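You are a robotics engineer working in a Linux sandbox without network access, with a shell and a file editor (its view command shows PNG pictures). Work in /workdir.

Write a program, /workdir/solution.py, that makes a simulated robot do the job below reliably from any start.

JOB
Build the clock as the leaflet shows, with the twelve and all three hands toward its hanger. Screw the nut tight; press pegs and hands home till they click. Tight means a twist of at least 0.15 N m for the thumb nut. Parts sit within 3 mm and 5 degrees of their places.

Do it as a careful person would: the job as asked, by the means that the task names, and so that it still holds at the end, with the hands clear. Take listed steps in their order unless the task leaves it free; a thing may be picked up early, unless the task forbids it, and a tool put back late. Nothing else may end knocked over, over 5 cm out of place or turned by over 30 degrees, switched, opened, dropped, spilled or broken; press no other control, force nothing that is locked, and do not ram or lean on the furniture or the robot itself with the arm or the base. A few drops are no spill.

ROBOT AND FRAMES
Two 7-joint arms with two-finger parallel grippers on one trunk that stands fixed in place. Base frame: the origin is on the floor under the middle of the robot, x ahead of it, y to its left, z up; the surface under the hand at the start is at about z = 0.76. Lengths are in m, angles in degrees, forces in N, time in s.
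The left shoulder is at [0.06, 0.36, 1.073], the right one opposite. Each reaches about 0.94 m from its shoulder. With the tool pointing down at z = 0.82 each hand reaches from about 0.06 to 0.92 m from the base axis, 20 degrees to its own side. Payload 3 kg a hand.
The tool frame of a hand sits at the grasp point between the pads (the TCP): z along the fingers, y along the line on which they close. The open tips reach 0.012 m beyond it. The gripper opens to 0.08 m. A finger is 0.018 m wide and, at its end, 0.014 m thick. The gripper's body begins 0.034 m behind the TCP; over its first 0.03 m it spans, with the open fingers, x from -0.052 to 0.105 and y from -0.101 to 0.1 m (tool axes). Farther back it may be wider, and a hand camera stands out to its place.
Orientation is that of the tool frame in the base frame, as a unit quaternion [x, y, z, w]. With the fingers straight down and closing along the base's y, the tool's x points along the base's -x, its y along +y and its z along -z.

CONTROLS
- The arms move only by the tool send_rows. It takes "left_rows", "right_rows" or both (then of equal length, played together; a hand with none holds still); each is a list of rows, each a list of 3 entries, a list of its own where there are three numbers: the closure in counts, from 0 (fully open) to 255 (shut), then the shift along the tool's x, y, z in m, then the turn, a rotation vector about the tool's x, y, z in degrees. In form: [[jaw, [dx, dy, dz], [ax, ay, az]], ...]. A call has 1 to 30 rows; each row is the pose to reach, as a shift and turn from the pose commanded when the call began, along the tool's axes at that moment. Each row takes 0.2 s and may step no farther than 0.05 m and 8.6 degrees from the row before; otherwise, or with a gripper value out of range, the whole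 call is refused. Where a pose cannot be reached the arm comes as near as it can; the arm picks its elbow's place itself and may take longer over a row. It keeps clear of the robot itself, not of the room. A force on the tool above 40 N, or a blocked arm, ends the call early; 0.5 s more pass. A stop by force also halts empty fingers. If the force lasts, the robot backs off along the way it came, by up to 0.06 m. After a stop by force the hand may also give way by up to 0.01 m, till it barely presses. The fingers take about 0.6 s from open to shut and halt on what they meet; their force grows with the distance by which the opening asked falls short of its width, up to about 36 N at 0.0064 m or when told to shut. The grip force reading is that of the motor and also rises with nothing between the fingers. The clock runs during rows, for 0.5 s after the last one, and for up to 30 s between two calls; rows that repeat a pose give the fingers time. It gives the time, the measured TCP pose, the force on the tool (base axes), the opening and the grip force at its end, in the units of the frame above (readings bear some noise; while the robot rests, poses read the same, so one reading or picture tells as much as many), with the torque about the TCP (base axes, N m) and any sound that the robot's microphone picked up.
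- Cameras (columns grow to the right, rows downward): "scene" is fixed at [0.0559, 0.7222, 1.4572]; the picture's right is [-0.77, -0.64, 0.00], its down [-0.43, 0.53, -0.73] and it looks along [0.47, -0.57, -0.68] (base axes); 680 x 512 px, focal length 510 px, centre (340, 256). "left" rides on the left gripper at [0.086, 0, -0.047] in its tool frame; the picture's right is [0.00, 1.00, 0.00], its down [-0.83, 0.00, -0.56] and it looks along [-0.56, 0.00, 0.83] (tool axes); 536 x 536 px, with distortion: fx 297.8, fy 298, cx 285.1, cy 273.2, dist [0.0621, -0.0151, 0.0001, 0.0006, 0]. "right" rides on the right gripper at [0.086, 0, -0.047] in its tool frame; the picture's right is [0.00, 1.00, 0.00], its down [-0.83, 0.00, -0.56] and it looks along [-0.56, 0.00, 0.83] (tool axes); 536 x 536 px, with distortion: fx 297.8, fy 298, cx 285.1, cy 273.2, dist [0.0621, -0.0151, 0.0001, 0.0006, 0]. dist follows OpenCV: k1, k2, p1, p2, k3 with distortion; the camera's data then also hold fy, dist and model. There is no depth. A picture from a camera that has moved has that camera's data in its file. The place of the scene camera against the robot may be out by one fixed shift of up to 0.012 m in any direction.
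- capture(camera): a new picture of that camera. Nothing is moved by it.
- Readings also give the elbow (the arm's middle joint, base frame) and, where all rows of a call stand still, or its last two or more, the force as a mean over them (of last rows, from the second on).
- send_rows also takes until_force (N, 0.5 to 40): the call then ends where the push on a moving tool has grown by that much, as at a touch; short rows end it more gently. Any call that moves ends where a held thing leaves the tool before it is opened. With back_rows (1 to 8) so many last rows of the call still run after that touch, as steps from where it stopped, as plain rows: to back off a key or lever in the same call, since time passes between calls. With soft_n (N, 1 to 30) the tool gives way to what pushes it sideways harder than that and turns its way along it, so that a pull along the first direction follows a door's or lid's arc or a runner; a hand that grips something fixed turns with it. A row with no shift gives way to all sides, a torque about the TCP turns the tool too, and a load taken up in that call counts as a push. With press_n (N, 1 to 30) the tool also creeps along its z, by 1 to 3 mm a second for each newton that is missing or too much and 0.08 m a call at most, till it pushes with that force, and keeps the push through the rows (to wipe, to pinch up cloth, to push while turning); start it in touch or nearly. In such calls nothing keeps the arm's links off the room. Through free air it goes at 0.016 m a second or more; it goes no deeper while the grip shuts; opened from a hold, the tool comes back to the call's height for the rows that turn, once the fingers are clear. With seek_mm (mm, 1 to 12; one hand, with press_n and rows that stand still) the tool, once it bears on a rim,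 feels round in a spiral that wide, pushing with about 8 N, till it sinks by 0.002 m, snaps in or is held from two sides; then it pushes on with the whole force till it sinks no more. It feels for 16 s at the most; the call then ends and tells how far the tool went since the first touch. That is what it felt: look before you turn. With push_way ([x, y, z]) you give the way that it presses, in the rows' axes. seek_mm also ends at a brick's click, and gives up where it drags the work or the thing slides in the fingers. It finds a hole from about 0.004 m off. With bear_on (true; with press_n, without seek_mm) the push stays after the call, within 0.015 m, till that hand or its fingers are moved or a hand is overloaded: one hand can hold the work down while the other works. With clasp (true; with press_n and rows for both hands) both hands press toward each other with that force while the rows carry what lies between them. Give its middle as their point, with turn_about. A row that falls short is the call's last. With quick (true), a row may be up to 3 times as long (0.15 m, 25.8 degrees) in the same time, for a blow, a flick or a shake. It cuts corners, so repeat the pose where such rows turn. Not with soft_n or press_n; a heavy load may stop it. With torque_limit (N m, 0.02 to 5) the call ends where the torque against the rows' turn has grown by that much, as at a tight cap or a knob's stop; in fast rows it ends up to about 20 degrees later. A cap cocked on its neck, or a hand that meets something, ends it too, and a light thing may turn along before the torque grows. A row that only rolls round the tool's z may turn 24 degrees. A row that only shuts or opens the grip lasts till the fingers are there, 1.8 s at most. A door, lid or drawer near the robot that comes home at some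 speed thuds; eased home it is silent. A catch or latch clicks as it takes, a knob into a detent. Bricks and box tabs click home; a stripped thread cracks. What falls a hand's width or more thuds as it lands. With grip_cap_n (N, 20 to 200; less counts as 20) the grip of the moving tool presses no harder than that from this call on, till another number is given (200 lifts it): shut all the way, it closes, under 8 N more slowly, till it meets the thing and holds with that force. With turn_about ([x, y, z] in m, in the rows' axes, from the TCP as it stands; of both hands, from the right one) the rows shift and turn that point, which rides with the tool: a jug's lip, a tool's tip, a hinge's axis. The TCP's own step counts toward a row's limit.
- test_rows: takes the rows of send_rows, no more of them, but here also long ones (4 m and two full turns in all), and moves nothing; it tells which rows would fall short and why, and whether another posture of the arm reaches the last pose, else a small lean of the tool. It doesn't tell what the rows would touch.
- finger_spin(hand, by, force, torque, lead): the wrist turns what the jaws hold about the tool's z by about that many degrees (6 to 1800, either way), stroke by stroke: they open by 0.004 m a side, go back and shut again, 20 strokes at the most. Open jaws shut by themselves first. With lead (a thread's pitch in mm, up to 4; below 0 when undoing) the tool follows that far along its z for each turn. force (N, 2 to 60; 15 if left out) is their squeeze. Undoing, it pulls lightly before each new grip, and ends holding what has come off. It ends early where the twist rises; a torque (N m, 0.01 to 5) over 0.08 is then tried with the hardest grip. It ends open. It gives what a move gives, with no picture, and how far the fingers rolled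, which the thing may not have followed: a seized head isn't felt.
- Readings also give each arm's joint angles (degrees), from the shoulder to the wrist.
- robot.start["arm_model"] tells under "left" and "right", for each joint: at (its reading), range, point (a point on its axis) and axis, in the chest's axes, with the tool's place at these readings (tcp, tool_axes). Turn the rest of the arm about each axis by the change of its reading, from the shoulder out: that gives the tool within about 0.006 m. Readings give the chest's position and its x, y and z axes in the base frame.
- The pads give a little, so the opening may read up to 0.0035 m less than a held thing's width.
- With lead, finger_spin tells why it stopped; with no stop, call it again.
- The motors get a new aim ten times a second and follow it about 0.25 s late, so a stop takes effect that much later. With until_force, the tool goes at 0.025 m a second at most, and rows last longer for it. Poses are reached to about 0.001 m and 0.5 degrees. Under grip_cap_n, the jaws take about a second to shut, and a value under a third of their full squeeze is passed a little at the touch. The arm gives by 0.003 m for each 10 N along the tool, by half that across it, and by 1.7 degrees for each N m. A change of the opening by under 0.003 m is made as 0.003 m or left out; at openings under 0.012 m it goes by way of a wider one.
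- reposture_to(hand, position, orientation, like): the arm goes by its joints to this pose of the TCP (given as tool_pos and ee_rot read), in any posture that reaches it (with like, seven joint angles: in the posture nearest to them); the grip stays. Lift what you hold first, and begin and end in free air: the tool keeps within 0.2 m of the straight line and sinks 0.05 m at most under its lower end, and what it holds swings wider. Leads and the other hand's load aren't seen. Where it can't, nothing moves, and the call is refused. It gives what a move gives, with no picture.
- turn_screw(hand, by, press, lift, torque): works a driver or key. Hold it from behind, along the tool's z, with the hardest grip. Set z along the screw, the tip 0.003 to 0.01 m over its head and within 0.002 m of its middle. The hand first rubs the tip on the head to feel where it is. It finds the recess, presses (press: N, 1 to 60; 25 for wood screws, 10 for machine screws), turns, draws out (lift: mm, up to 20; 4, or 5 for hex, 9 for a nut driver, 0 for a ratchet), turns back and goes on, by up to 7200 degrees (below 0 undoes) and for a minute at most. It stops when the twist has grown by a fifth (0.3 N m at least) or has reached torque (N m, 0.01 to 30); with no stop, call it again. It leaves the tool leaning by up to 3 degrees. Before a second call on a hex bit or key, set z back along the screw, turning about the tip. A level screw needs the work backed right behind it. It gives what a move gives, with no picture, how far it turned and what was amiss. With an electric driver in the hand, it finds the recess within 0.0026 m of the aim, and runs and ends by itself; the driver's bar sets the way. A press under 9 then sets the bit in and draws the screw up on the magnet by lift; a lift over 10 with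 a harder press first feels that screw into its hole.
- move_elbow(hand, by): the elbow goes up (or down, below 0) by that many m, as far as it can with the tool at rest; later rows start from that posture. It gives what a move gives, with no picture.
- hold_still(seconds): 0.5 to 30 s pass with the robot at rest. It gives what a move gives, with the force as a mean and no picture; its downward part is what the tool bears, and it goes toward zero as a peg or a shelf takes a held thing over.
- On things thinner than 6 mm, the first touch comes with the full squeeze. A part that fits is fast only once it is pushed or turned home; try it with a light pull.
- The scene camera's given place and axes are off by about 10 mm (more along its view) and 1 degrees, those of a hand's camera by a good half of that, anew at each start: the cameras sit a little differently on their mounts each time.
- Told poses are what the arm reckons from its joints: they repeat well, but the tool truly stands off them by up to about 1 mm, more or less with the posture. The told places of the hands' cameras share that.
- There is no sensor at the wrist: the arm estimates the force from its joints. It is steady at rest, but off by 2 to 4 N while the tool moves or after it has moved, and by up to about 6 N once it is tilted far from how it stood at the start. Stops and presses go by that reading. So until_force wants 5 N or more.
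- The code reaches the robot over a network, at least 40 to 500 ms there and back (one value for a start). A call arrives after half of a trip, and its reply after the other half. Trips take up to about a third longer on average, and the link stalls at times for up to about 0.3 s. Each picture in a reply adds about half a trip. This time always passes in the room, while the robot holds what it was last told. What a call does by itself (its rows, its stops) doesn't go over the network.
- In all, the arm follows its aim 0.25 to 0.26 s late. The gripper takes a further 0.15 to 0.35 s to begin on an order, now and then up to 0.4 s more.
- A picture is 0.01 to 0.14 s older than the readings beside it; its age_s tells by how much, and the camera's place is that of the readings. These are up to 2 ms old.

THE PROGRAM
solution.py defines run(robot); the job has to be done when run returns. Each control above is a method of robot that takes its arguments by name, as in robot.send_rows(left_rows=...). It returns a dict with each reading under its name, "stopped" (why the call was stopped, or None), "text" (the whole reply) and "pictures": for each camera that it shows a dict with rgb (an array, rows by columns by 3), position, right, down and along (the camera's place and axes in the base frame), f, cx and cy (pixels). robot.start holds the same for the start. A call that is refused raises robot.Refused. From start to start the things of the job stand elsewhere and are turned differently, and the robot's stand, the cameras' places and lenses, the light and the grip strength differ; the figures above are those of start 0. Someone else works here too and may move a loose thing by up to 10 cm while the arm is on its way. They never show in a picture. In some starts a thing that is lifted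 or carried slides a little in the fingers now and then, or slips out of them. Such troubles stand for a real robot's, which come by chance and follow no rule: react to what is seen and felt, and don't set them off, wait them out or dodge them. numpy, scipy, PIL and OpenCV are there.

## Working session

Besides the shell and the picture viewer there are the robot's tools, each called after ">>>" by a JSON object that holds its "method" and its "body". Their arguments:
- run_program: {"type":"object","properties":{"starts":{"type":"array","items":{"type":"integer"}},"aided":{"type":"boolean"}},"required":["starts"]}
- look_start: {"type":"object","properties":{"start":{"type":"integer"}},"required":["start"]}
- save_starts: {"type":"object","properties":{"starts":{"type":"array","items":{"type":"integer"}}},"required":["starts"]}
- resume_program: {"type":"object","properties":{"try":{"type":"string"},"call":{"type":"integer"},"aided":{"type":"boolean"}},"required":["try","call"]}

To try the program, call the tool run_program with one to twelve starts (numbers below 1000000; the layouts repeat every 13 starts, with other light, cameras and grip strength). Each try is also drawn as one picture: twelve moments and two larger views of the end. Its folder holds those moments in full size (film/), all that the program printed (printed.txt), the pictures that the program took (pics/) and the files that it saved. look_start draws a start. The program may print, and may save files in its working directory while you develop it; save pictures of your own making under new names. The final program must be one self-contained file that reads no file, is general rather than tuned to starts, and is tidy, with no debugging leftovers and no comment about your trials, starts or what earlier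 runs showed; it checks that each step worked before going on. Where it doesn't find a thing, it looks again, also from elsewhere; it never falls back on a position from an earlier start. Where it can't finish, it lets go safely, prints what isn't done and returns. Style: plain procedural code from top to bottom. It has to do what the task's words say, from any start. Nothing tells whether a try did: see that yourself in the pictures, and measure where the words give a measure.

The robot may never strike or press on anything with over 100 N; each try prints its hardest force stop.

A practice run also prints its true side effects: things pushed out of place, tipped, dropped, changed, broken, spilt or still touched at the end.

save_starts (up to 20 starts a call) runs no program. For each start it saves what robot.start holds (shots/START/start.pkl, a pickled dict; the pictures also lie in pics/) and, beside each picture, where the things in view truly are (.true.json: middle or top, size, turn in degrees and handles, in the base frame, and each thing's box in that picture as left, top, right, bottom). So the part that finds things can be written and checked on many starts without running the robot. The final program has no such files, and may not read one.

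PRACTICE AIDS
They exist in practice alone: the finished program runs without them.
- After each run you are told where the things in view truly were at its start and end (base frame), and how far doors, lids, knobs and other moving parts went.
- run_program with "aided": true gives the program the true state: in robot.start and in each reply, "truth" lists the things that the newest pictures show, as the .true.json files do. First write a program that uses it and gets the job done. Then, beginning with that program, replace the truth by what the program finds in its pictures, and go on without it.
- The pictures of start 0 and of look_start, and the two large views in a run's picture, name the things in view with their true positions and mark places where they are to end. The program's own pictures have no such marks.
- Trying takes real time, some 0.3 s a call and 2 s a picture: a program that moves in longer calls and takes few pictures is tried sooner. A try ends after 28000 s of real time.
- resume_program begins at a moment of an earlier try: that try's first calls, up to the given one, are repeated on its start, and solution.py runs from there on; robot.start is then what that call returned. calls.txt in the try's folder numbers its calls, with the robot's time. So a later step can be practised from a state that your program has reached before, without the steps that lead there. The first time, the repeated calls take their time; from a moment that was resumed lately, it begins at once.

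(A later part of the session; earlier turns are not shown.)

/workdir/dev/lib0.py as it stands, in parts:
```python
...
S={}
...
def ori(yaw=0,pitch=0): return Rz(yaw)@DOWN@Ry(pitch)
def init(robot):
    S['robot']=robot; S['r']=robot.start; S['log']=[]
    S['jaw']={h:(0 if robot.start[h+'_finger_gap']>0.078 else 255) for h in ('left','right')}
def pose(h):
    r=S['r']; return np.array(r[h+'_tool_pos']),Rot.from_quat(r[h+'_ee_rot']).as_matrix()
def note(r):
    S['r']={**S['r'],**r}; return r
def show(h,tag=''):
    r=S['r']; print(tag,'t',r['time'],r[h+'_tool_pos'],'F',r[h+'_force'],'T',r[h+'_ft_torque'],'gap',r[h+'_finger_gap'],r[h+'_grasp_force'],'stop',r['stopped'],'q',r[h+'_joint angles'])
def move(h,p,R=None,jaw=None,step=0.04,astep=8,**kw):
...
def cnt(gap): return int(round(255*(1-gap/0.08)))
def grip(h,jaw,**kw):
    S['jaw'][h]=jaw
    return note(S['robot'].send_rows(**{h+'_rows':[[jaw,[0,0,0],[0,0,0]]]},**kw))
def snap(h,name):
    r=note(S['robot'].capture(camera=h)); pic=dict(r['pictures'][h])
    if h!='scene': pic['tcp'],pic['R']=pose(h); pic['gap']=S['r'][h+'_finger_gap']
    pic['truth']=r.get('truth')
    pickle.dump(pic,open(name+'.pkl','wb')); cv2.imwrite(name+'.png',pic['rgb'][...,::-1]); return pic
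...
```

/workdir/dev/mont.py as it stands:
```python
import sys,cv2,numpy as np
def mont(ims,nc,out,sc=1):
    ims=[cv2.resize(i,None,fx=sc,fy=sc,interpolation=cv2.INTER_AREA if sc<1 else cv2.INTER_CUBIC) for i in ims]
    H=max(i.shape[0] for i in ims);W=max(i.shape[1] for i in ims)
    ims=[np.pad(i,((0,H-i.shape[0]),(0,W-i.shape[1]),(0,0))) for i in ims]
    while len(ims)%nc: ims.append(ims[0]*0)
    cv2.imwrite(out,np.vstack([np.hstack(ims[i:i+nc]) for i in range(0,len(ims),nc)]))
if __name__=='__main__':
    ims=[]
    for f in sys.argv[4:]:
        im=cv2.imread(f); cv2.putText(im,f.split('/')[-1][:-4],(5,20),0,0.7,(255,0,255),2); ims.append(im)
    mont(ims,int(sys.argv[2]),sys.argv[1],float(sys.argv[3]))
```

View /tmp/a.png

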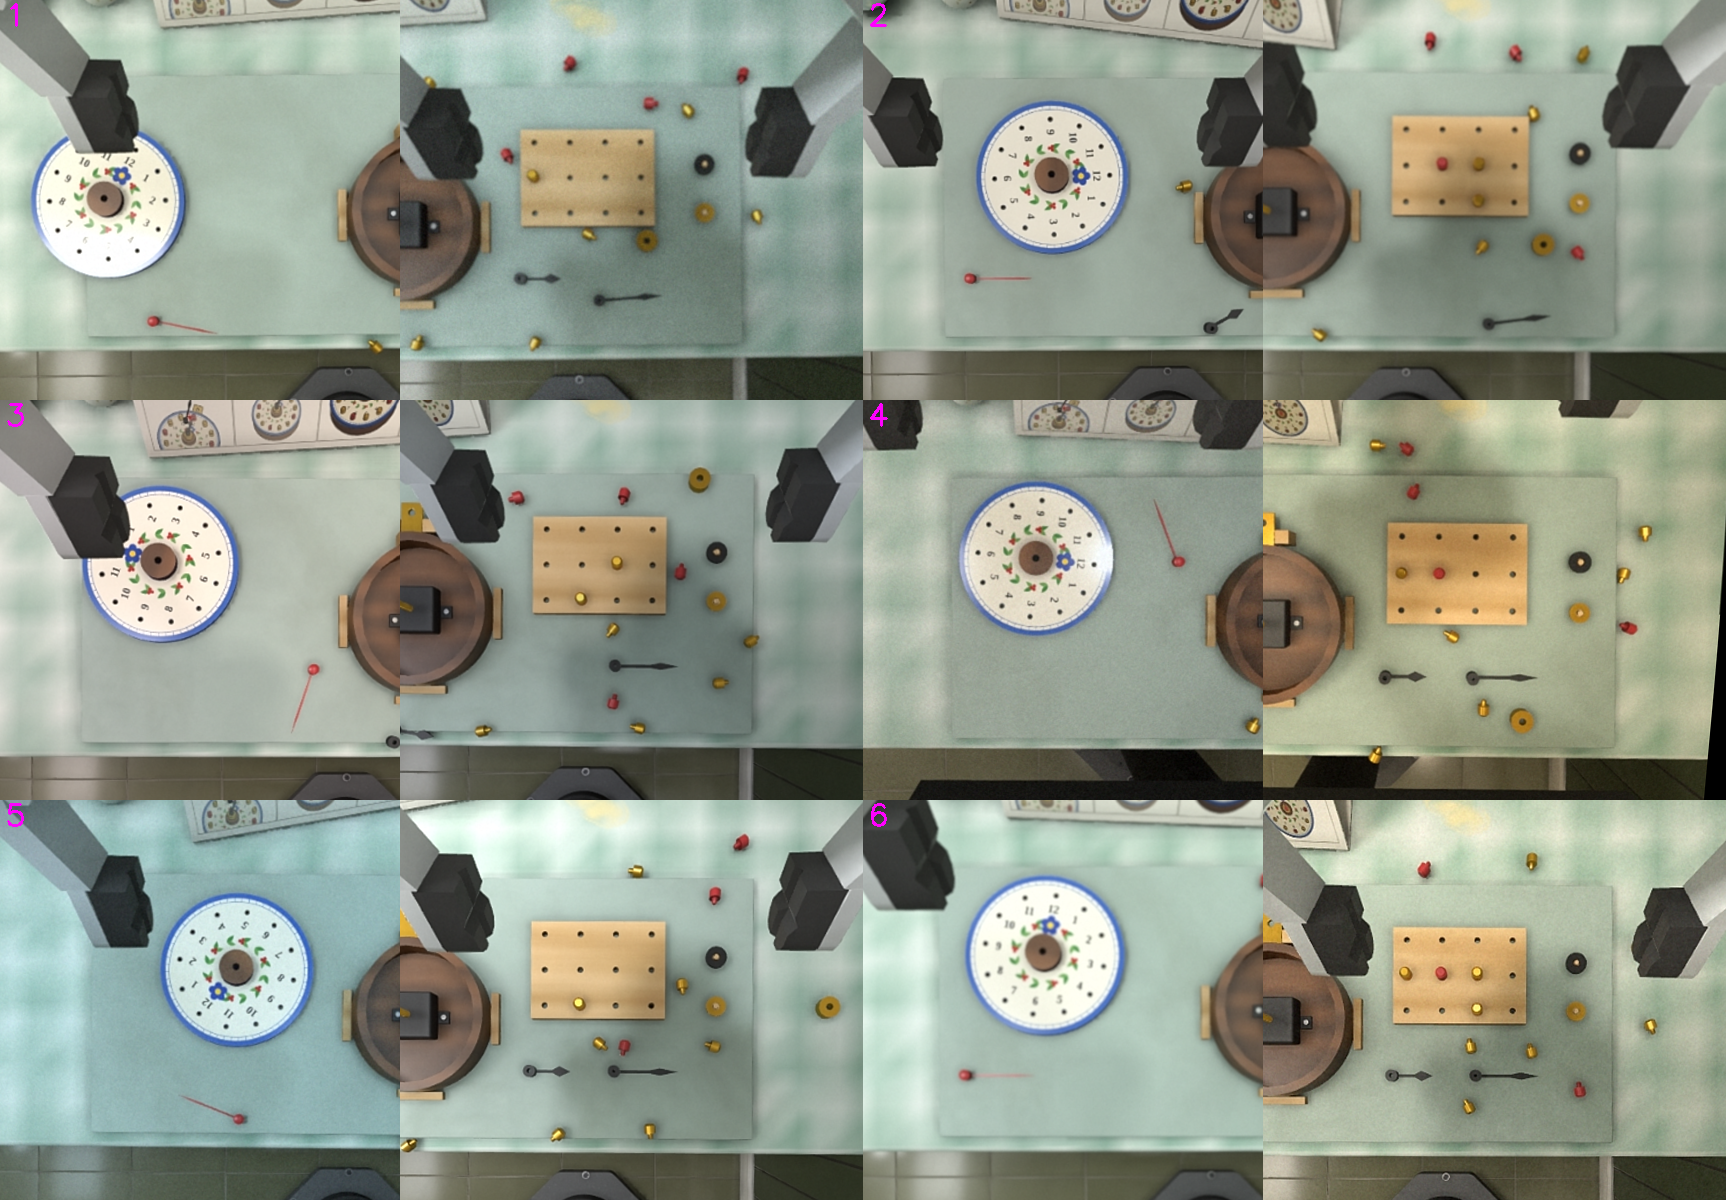

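View /tmp/b.png

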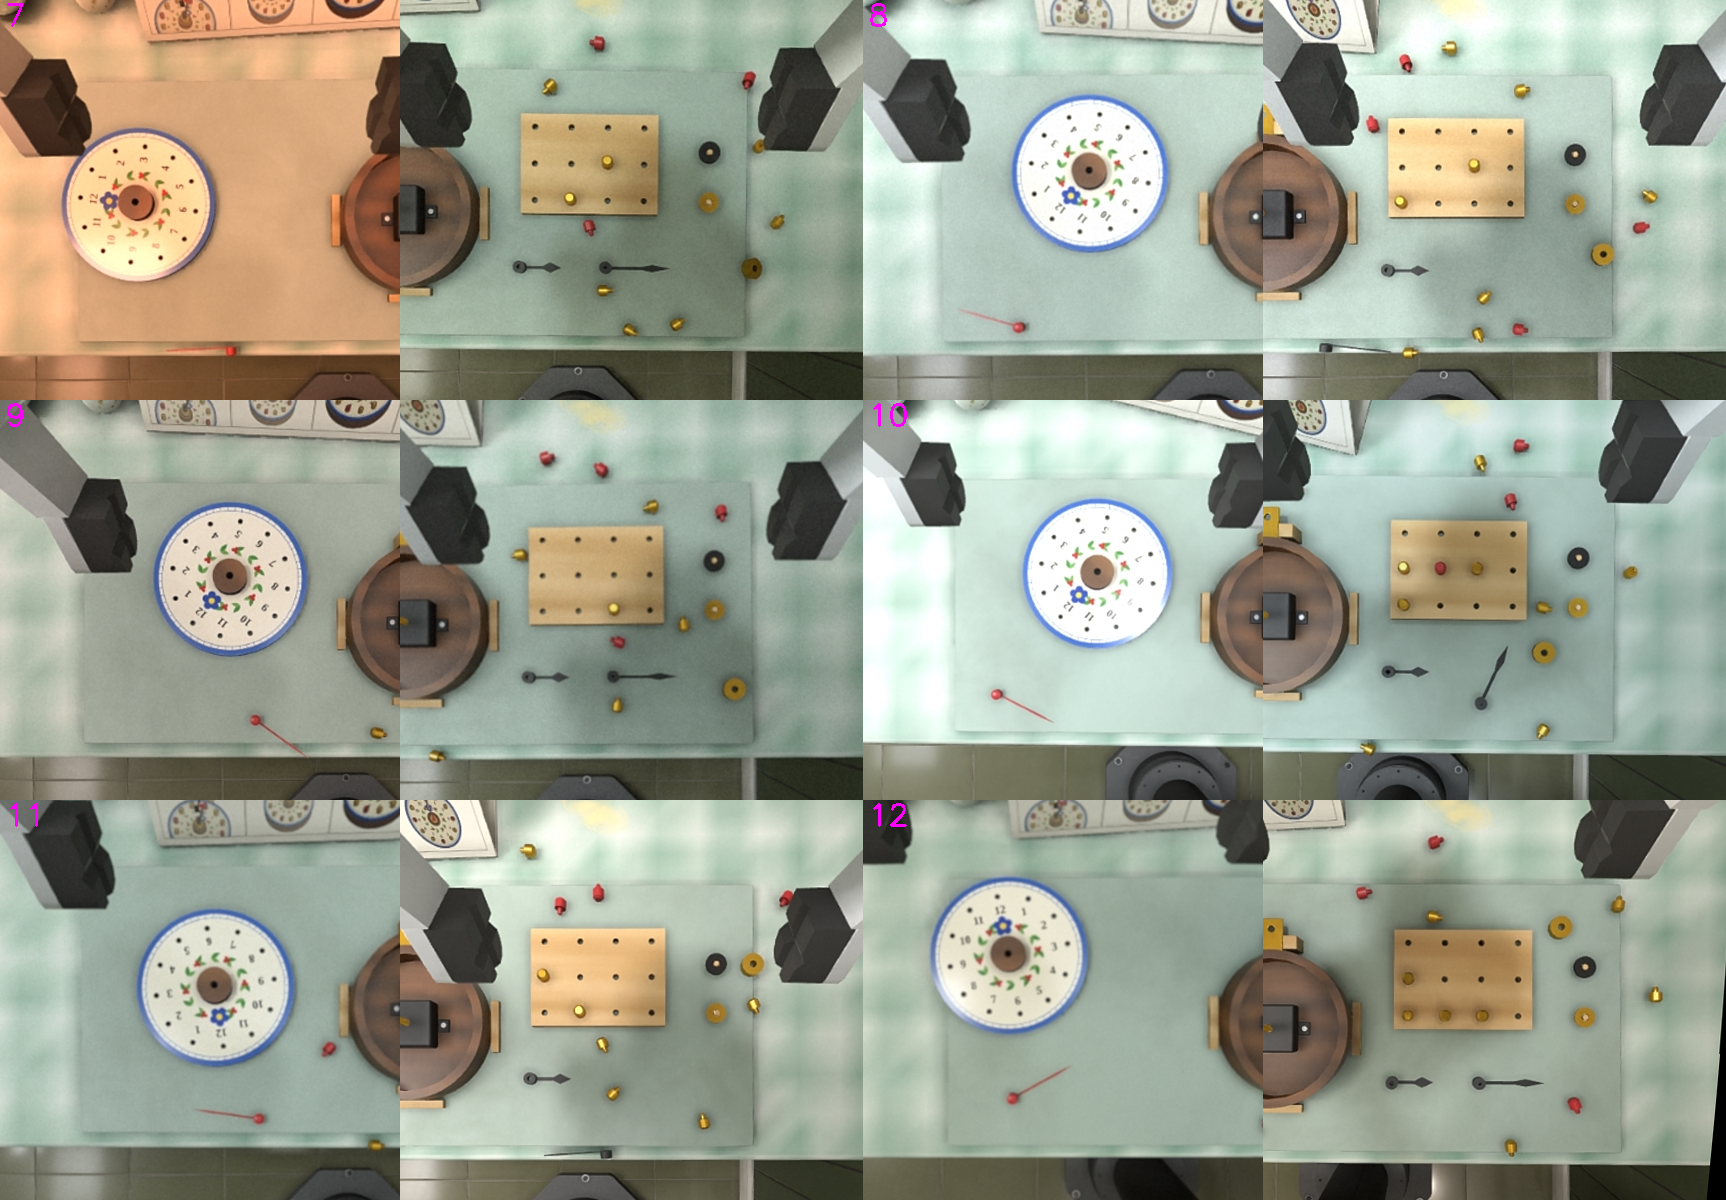

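```bash
cd /workdir/dev && cat >> lib0.py <<'E'
def snd(r):
    t=r['text'].split('\n'); 
    return [l for l in t if not any(l.startswith(k) for k in ('left','right','chest','time'))]
def fine(h,p,R=None,n=2,**kw):
    for i in range(n):
        r=move(h,p,R,**kw); e=(pose(h)[0]-p)*1000
        print('   err',e.round(1),end='')
        if np.abs(e).max()<0.25: break
    print(); return r
def rowsz(h,dz,n,**kw):
    r=note(S['robot'].send_rows(**{h+'_rows':[[S['jaw'][h],[0,0,dz*k/n],[0,0,0]] for k in range(1,n+1)]},**kw)); show(h,str(kw)); print(snd(r)); return r
E
cat > e4.py <<'E'
def run(robot):
    init(robot)
    SH=np.array([0.420,0.100,0])
    move('left',[0.45,0.42,1.0],ori(0,0))
    h='right'
    # rubber washer
    move(h,[0.495,-0.27,0.86],ori(0,0),jaw=cnt(0.04)); fine(h,[0.495,-0.27,0.81],ori(0,0)); snap(h,'w0')
    fine(h,[0.495,-0.27,0.7865],ori(0,0)); snap(h,'w1')
    grip(h,255,grip_cap_n=20); show(h,'grip'); grip(h,255); show(h,'grip2')
    move(h,[0.495,-0.27,0.89]); show(h); snap(h,'w2')
    move(h,SH+[0,0,0.89],ori(0,0)); fine(h,SH+[0,0,0.868],ori(0,0)); snap(h,'w3')
    rowsz(h,0.044,10,until_force=6); snap(h,'w4')
    if S['r']['stopped']:
        rowsz(h,0,3,press_n=6,seek_mm=4); snap(h,'w5')
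    grip(h,cnt(0.04)); move(h,SH+[0,0,0.89]); snap(h,'w6')
    move(h,[0.45,-0.3,0.95])
    # dial
    h='left'
    D=np.array([0.474,0.387,0])
    move(h,D+[0,0,0.86],ori(60,0),jaw=cnt(0.06)); fine(h,D+[0,0,0.793],ori(60,0)); snap(h,'d0')
    grip(h,255,grip_cap_n=200); show(h,'grip'); grip(h,255)
    move(h,D+[0,0,0.89]); show(h); snap(h,'d1')
    move(h,SH+[0,0,0.89],ori(60-128,0)); fine(h,SH+[0,0,0.882],ori(60-128,0)); snap(h,'d2')
    rowsz(h,0.064,16,until_force=6); snap(h,'d3')
    if pose(h)[0][2]>0.824:
        rowsz(h,0,3,press_n=6,seek_mm=4); snap(h,'d4')
        rowsz(h,pose(h)[0][2]-0.818,10,until_force=8)
    grip(h,cnt(0.06)); move(h,SH+[0,0,0.93]); r=snap(h,'d5')
    print([t for t in r['truth'] if 'peg' not in t['name']])
E
cat lib0.py e4.py > ../solution.py
```

```text
(no output)
```

>>> {"method": "run_program", "body": {"starts": [0], "aided": true}}

```text
start 0: the program ran to its end; ended at 53 s after 39 calls; force stops 0; side effects: clock peg11 on the floor; picture: runs/005_start0/film.png
truly, at the start (base frame, m): rubber washer middle [0.495, -0.27, 0.779], turned -90.0 degrees; clock dial middle [0.474, 0.387, 0.778], turned 38.0 degrees; brass washer middle [0.435, -0.27, 0.779], turned -90.0 degrees; thumb nut middle [0.525, -0.315, 0.773], turned -42.0 degrees; gold hour peg middle [0.273, 0.043, 0.776], turned 66.0 degrees; gold hour peg middle [0.64, -0.036, 0.767], turned 102.0 degrees; red hour peg middle [0.48, -0.103, 0.781], turned -90.0 degrees; gold hour peg middle [0.436, -0.147, 0.781], turned -90.0 degrees; gold hour peg middle [0.482, -0.363, 0.767], turned 45.0 degrees; red hour peg middle [0.414, -0.352, 0.767], turned 88.0 degrees; gold hour peg middle [0.48, -0.147, 0.781], turned -90.0 degrees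; gold hour peg middle [0.436, -0.103, 0.781], turned -90.0 degrees; red hour peg middle [0.654, -0.159, 0.767], turned 81.0 degrees; gold hour peg middle [0.39, -0.228, 0.776], turned 107.0 degrees; gold hour peg middle [0.272, -0.12, 0.776], turned 137.0 degrees; red hour peg middle [0.551, -0.053, 0.776], turned -2.0 degrees
truly, at the end (base frame, m): clock dial middle [0.42, 0.1, 0.807], turned -90.0 degrees; brass washer middle [0.435, -0.27, 0.779], turned -90.0 degrees; thumb nut middle [0.525, -0.315, 0.773], turned -42.0 degrees; gold hour peg middle [0.274, 0.046, 0.776], turned 67.0 degrees; gold hour peg middle [0.64, -0.036, 0.767], turned 102.0 degrees; red hour peg middle [0.48, -0.103, 0.781], turned -90.0 degrees; gold hour peg middle [0.436, -0.147, 0.781], turned -90.0 degrees; gold hour peg middle [0.482, -0.363, 0.767], turned 45.0 degrees; red hour peg middle [0.414, -0.352, 0.767], turned 88.0 degrees; gold hour peg middle [0.48, -0.147, 0.781], turned -90.0 degrees; gold hour peg middle [0.436, -0.103, 0.781], turned -90.0 degrees; red hour peg middle [0.654, -0.159, 0.767], turned 81.0 degrees; gold hour peg middle [0.388, -0.224, 0.776], turned 111.0 degrees; red hour peg middle [0.555, -0.052, 0.776], turned 10.0 degrees; hour hand middle [0.272, -0.047, 0.773], turned -173.0 degrees; minute hand middle [0.347, -0.141, 0.773], turned -99.0 degrees
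   err [ 0.3  0.3 -0.2]   err [0.1 0.2 0. ]
   err [-0.5 -0.3  0.7]   err [ 0.4  0.1 -0.7]
grip t 11.2 [0.4954, -0.27, 0.7859] F [0.3, -0.8, 0.7] T [-0.04, -0.01, -0.12] gap 0.0251 17.7 stop None q [5.2, 19.2, 5.1, 146.5, -6.8, 14.5, 17.1]
grip2 t 12.3 [0.4954, -0.27, 0.7859] F [0.3, -0.8, 0.8] T [-0.04, -0.01, -0.11] gap 0.0251 18.0 stop None q [5.2, 19.2, 5.1, 146.5, -6.8, 14.5, 17.1]
 t 13.7 [0.4944, -0.27, 0.8903] F [0.9, -1.4, 0.1] T [0.12, 0.05, -0.23] gap 0.0251 16.9 stop None q [3.0, 1.4, 8.7, 148.2, -0.4, 30.3, 12.4]
   err [ 0.8 -0.2  0.6]   err [-0.2  0.2 -0.7]
{'until_force': 6} t 21.9 [0.4198, 0.1001, 0.824] F [-0.3, -1.0, 1.4] T [-0.08, -0.12, -0.04] gap 0.0251 17.0 stop None q [33.6, 29.8, 18.0, 119.2, -16.7, 33.4, 63.6]
[]
   err [-0.3 -0.4  0.8]   err [ 0.4  0.3 -0.6]
grip t 35.3 [0.4744, 0.387, 0.7923] F [-0.9, -0.2, 0.0] T [0.35, 0.29, 0.13] gap 0.041 36.0 stop None q [-1.7, 15.3, -1.6, 152.1, 2.4, 12.6, 54.3]
 t 37.6 [0.4732, 0.3872, 0.8896] F [0.6, -0.1, -2.3] T [0.05, 0.1, 0.04] gap 0.041 35.9 stop None q [-0.9, -2.7, -3.0, 153.7, -0.1, 29.0, 56.1]
   err [ 0.2  0.3 -0.2]   err [ 0.   0.3 -0.5]
{'until_force': 6} t 48.7 [0.4206, 0.0999, 0.8212] F [-1.0, 0.8, -0.3] T [-0.13, -0.01, -0.06] gap 0.041 35.7 stop stopped in row 16 (left hand): the force on the tool changed by as much as was asked; the commanded pose now lies on the row's line, as far along as the tool got q [23.2, 13.2, 11.2, 147.6, -8.0, 19.6, -26.3]
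["stopped in row 16 (left hand): the force on the tool changed by as much as was asked; the commanded pose now lies on the row's line, as far along as the tool got"]
[{'name': 'rubber washer', 'centre': [0.42, 0.099, 0.796], 'size': [0.026, 0.026, 0.003], 'yaw': -89.0, 'tilt': 0, 'foot_top_z': [0.795, 0.798]}, {'name': 'clock dial', 'centre': [0.42, 0.1, 0.807], 'size': [0.19, 0.19, 0.018], 'yaw': -90.0, 'tilt': 0, 'foot_top_z': [0.798, 0.816]}, {'name': 'brass washer', 'centre': [0.435, -0.27, 0.779], 'size': [0.024, 0.024, 0.002], 'yaw': -90.0, 'tilt': 0, 'foot_top_z': [0.778, 0.78]}, {'name': 'thumb nut', 'centre': [0.525, -0.315, 0.773], 'size': [0.027, 0.027, 0.009], 'yaw': -42.0, 'tilt': 0, 'foot_top_z': [0.769, 0.778]}]
```

```bash
cd /workdir/runs/005_start0; python /workdir/dev/mont.py /tmp/a.png 4 0.75 w0.png w1.png w2.png w3.png w4.png w6.png d0.png d1.png d2.png d3.png d5.png; ls film; cat calls.txt | tr '\n' ';'; python - <<'E'
import cv2,glob,sys
sys.path.insert(0,'/workdir/dev')
from mont import mont
fs=sorted(glob.glob('film/*.png')); ims=[]
for f in fs:
    im=cv2.imread(f); s=im.shape[1]/680; im=im[int(130*s):int(300*s),int(340*s):int(570*s)].copy(); cv2.putText(im,f[5:-4],(5,15),0,.5,(255,0,255),1); ims.append(im)
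mont(ims,4,'/tmp/b.png',1.7/s)
E
```

```text
00_0s.png
01_6s.png
02_11s.png
03_11s.png
04_17s.png
05_22s.png
06_28s.png
07_35s.png
08_42s.png
09_42s.png
10_49s.png
11_53s.png
1 2.5 s send_rows;2 4.5 s send_rows;3 5.8 s send_rows;4 6.8 s send_rows;5 7.0 s capture;6 8.1 s send_rows;7 9.1 s send_rows;8 9.4 s capture;9 11.2 s send_rows;10 12.3 s send_rows;11 13.7 s send_rows;12 13.9 s capture;13 16.8 s send_rows;14 17.8 s send_rows;15 18.8 s send_rows;16 19.0 s capture;17 21.9 s send_rows;18 22.3 s capture;19 23.8 s send_rows;20 24.9 s send_rows;21 25.2 s capture;22 28.3 s send_rows;23 30.7 s send_rows;24 31.9 s send_rows;25 32.8 s send_rows;26 33.1 s capture;27 35.3 s send_rows;28 36.3 s send_rows;29 37.6 s send_rows;30 37.9 s capture;31 42.0 s send_rows;32 43.1 s send_rows;33 44.0 s send_rows;34 44.3 s capture;35 48.7 s send_rows;36 49.0 s capture;37 50.5 s send_rows;38 51.8 s send_rows;39 52.1 s capture;
```

View /tmp/a.png

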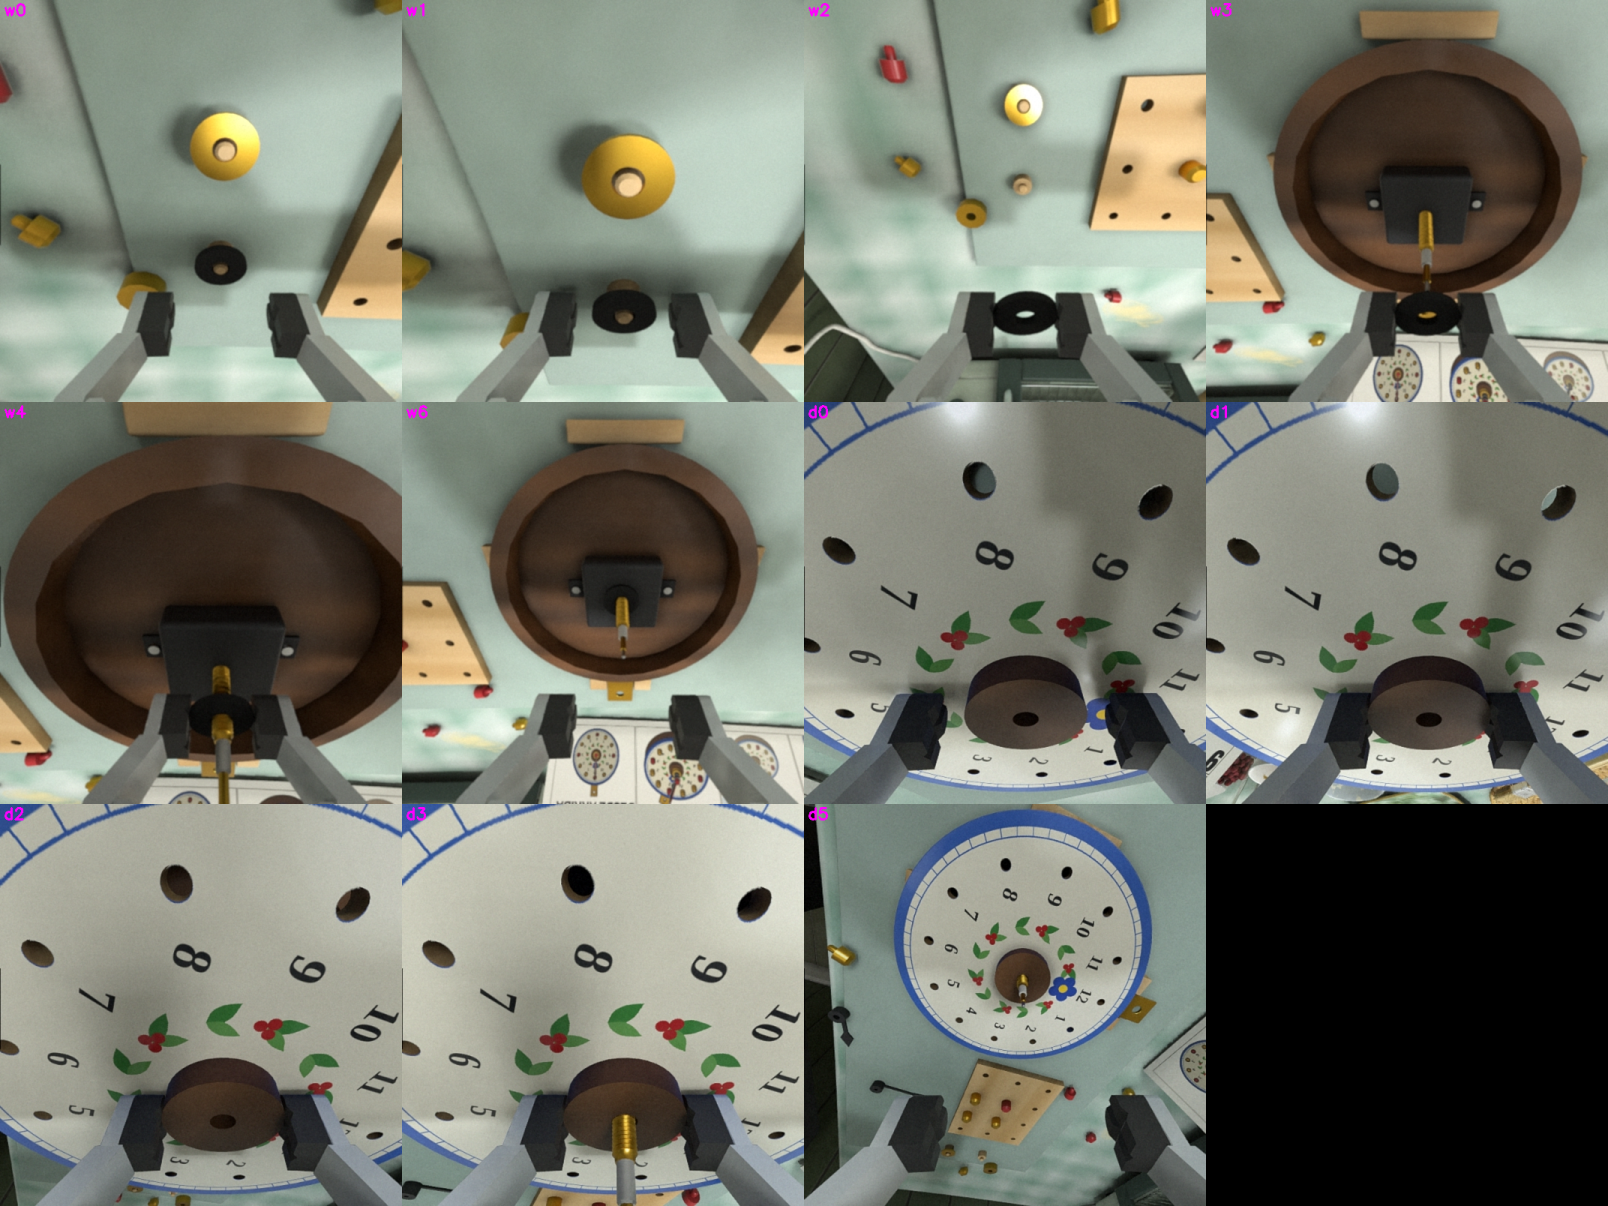

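View /tmp/b.png

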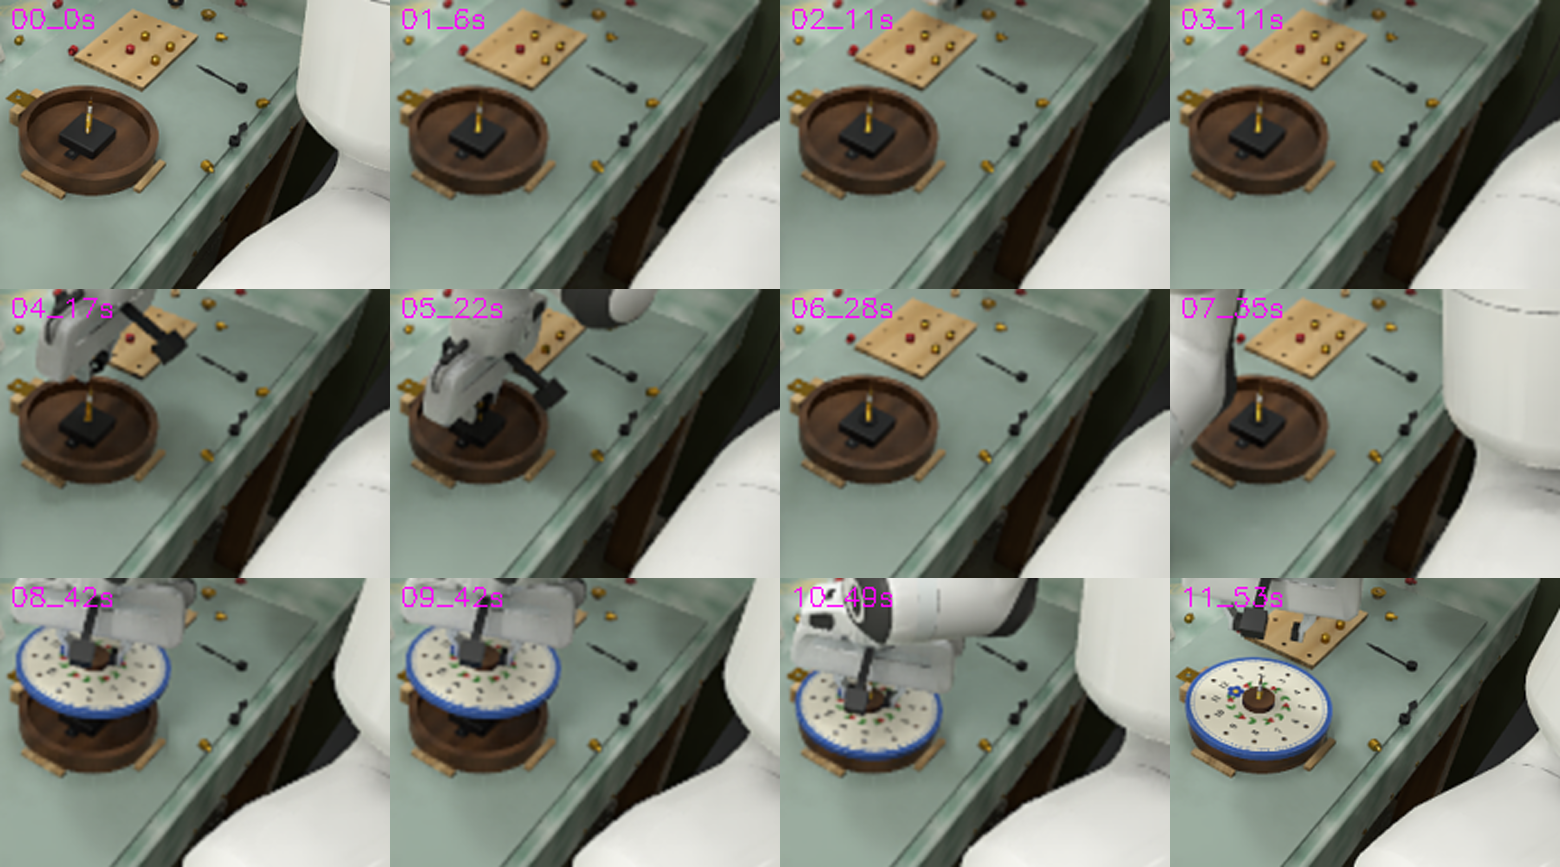

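```bash
cd /workdir/dev && cat > e5.py <<'E'
def pegs(tag):
    r=note(S['robot'].capture(camera='scene'))
    cur=[(t['name'][:4],t['centre'],t['yaw']) for t in r['truth'] if 'peg' in t['name']]
    print(tag,r['time'],[c for c in cur if c not in S.get('prev',cur)],len(cur)); S['prev']=cur
def run(robot):
    init(robot)
    SH=np.array([0.420,0.100,0])
    pegs('start')
    move('left',[0.5,0.3,1.1],ori(0,0))
    h='right'
    move(h,[0.495,-0.27,0.86],ori(0,0),jaw=cnt(0.04)); fine(h,[0.495,-0.27,0.81],ori(0,0))
    fine(h,[0.495,-0.27,0.7865],ori(0,0)); pegs('down')
    grip(h,255,grip_cap_n=20); pegs('grip')
    move(h,[0.495,-0.27,0.99]); pegs('lift')
    for i in range(4): note(robot.hold_still(seconds=8)); pegs('wait')
    move(h,SH+[0,0,0.89],ori(0,0)); fine(h,SH+[0,0,0.868],ori(0,0))
    rowsz(h,0.044,10,until_force=6)
    grip(h,cnt(0.04)); move(h,SH+[0,0,0.89])
    move(h,[0.5,-0.3,1.05]); pegs('dropped')
    for i in range(4): note(robot.hold_still(seconds=8)); pegs('wait')
E
cat lib0.py e5.py > ../solution.py
```

```text
(no output)
```

>>> {"method": "run_program", "body": {"starts": [0], "aided": true}}

```text
start 0: the program crashed; ended at 0 s after 1 calls; force stops 0; side effects: none; picture: runs/006_start0/film.png
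truly, at the start (base frame, m): rubber washer middle [0.495, -0.27, 0.779], turned -90.0 degrees; clock dial middle [0.474, 0.387, 0.778], turned 38.0 degrees; brass washer middle [0.435, -0.27, 0.779], turned -90.0 degrees; thumb nut middle [0.525, -0.315, 0.773], turned -42.0 degrees; gold hour peg middle [0.273, 0.043, 0.776], turned 66.0 degrees; gold hour peg middle [0.64, -0.036, 0.767], turned 102.0 degrees; red hour peg middle [0.48, -0.103, 0.781], turned -90.0 degrees; gold hour peg middle [0.436, -0.147, 0.781], turned -90.0 degrees; gold hour peg middle [0.482, -0.363, 0.767], turned 45.0 degrees; red hour peg middle [0.414, -0.352, 0.767], turned 88.0 degrees; gold hour peg middle [0.48, -0.147, 0.781], turned -90.0 degrees; gold hour peg middle [0.436, -0.103, 0.781], turned -90.0 degrees; red hour peg middle [0.654, -0.159, 0.767], turned 81.0 degrees; gold hour peg middle [0.39, -0.228, 0.776], turned 107.0 degrees; gold hour peg middle [0.272, -0.12, 0.776], turned 137.0 degrees; red hour peg middle [0.551, -0.053, 0.776], turned -2.0 degrees
truly, at the end (base frame, m): rubber washer middle [0.495, -0.27, 0.779], turned -90.0 degrees; clock dial middle [0.474, 0.387, 0.778], turned 38.0 degrees; brass washer middle [0.435, -0.27, 0.779], turned -90.0 degrees; thumb nut middle [0.525, -0.315, 0.773], turned -42.0 degrees; gold hour peg middle [0.273, 0.043, 0.776], turned 66.0 degrees; gold hour peg middle [0.64, -0.036, 0.767], turned 102.0 degrees; red hour peg middle [0.48, -0.103, 0.781], turned -90.0 degrees; gold hour peg middle [0.436, -0.147, 0.781], turned -90.0 degrees; gold hour peg middle [0.482, -0.363, 0.767], turned 45.0 degrees; red hour peg middle [0.414, -0.352, 0.767], turned 88.0 degrees; gold hour peg middle [0.48, -0.147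, 0.781], turned -90.0 degrees; gold hour peg middle [0.436, -0.103, 0.781], turned -90.0 degrees; red hour peg middle [0.654, -0.159, 0.767], turned 81.0 degrees; gold hour peg middle [0.39, -0.228, 0.776], turned 107.0 degrees; gold hour peg middle [0.272, -0.12, 0.776], turned 137.0 degrees; red hour peg middle [0.551, -0.053, 0.776], turned -2.0 degrees
Traceback (most recent call last):
  File "solution.py", line 57, in run
    pegs('start')
    ~~~~^^^^^^^^^
  File "solution.py", line 53, in pegs
    print(tag,r['time'],[c for c in cur if c not in S.get('prev',cur)],len(cur)); S['prev']=cur
              ~^^^^^^^^
KeyError: 'time'
```

```bash
cd /workdir/dev && sed -i "s/print(tag,r\['time'\]/print(tag,S['r']['time']/" e5.py && cat lib0.py e5.py > ../solution.py
```

```text
(no output)
```

>>> {"method": "run_program", "body": {"starts": [0], "aided": true}}

```text
start 0: the program ran to its end; ended at 99 s after 36 calls; force stops 0; side effects: none; picture: runs/007_start0/film.png
truly, at the start (base frame, m): rubber washer middle [0.495, -0.27, 0.779], turned -90.0 degrees; clock dial middle [0.474, 0.387, 0.778], turned 38.0 degrees; brass washer middle [0.435, -0.27, 0.779], turned -90.0 degrees; thumb nut middle [0.525, -0.315, 0.773], turned -42.0 degrees; gold hour peg middle [0.273, 0.043, 0.776], turned 66.0 degrees; gold hour peg middle [0.64, -0.036, 0.767], turned 102.0 degrees; red hour peg middle [0.48, -0.103, 0.781], turned -90.0 degrees; gold hour peg middle [0.436, -0.147, 0.781], turned -90.0 degrees; gold hour peg middle [0.482, -0.363, 0.767], turned 45.0 degrees; red hour peg middle [0.414, -0.352, 0.767], turned 88.0 degrees; gold hour peg middle [0.48, -0.147, 0.781], turned -90.0 degrees; gold hour peg middle [0.436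, -0.103, 0.781], turned -90.0 degrees; red hour peg middle [0.654, -0.159, 0.767], turned 81.0 degrees; gold hour peg middle [0.39, -0.228, 0.776], turned 107.0 degrees; gold hour peg middle [0.272, -0.12, 0.776], turned 137.0 degrees; red hour peg middle [0.551, -0.053, 0.776], turned -2.0 degrees
truly, at the end (base frame, m): rubber washer middle [0.434, -0.162, 0.79], turned -9.0 degrees; clock dial middle [0.474, 0.387, 0.778], turned 38.0 degrees; brass washer middle [0.435, -0.27, 0.779], turned -90.0 degrees; thumb nut middle [0.525, -0.315, 0.773], turned -42.0 degrees; gold hour peg middle [0.274, 0.046, 0.776], turned 67.0 degrees; gold hour peg middle [0.64, -0.036, 0.767], turned 102.0 degrees; red hour peg middle [0.48, -0.103, 0.781], turned -90.0 degrees; gold hour peg middle [0.436, -0.147, 0.781], turned -90.0 degrees; gold hour peg middle [0.482, -0.363, 0.767], turned 45.0 degrees; red hour peg middle [0.414, -0.352, 0.767], turned 88.0 degrees; gold hour peg middle [0.48, -0.147, 0.781], turned -90.0 degrees; gold hour peg middle [0.436, -0.103, 0.781], turned -90.0 degrees; red hour peg middle [0.654, -0.159, 0.767], turned 81.0 degrees; gold hour peg middle [0.388, -0.224, 0.776], turned 111.0 degrees; gold hour peg middle [0.27, -0.119, 0.776], turned 150.0 degrees; red hour peg middle [0.551, -0.053, 0.776], turned 10.0 degrees
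start 0.0 [] 12
   err [ 0.5  0.1 -0.2]   err [ 0.4 -0.3 -0.3]
   err [-0.4  0.4  0.3]   err [-0.9 -0.4  0.1]
down 8.4 [] 12
grip 10.8 [('gold', [0.274, 0.046, 0.776], 67.0), ('gold', [0.388, -0.224, 0.776], 111.0), ('gold', [0.27, -0.119, 0.776], 150.0), ('red ', [0.551, -0.053, 0.776], 9.0)] 12
lift 13.3 [('red ', [0.551, -0.053, 0.776], 10.0)] 12
wait 22.5 [] 12
wait 31.6 [] 12
wait 40.8 [] 12
wait 50.0 [] 12
   err [0.3 0.2 0. ]   err [ 0.1 -0.3  0. ]
{'until_force': 6} t 56.6 [0.4199, 0.1, 0.8644] F [0.4, -0.8, 1.0] T [-0.04, -0.08, -0.12] gap 0.0005 0.1 stop stopped in row 3 (right hand): the force on the tool changed by as much as was asked; the commanded pose now lies on the row's line, as far along as the tool got q [29.0, 25.2, 23.0, 120.0, -15.5, 37.1, 62.0]
["stopped in row 3 (right hand): the force on the tool changed by as much as was asked; the commanded pose now lies on the row's line, as far along as the tool got"]
dropped 62.1 [] 12
wait 71.3 [] 12
wait 80.4 [] 12
wait 89.7 [] 12
wait 98.9 [] 12
```

```bash
cd /workdir/dev && cat > e6.py <<'E'
def pegs(tag):
    r=note(S['robot'].capture(camera='scene'))
    cur=[(t['name'][:4],np.array(t['centre']),t['yaw']) for t in r['truth'] if 'peg' in t['name']]
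    out=[]
    for n,c,y in S.get('prev',cur):
        m=min(cur,key=lambda k:np.linalg.norm(k[1]-c))
        if np.abs(m[1]-c).max()>0 or m[2]!=y: out.append(f'{c[:2]}>{((m[1]-c)*1000).round().astype(int)}{m[2]-y:+.0f}')
    print(tag,S['r']['time'],' '.join(out),len(cur)); S['prev']=cur
def run(robot):
    init(robot)
    W=np.array([t['centre'] for t in robot.start['truth'] if t['name']=='rubber washer'][0])
    C=W+[-0.075,0.37,0]; C[2]=0
    pegs('start')
    move('left',[0.5,0.45,1.1],ori(0,0))
    h='right'
    T=C+[0.082,-0.225,0]
    move(h,T+[0,0,0.9],ori(0,0),jaw=255)
    for i,(P,z,f) in enumerate([(T,0.779,5),(T,0.779,5),(T,0.779,5),(C+[0,-0.085,0],0.798,5),(C+[0,-0.085,0],0.798,25),(C+[0,-0.085,0],0.798,25)]):
        move(h,P+[0,0,0.9],ori(90,0));move(h,P+[0,0,z+0.016],ori(90,0))
        note(robot.send_rows(right_rows=[[255,[0,0,0.001*k],[0,0,0]] for k in range(1,16)],until_force=f))
        move(h,P+[0,0,0.9]); note(robot.hold_still(seconds=3)); pegs(f'touch{f}')
E
cat lib0.py e6.py > ../solution.py
```

```text
(no output)
```

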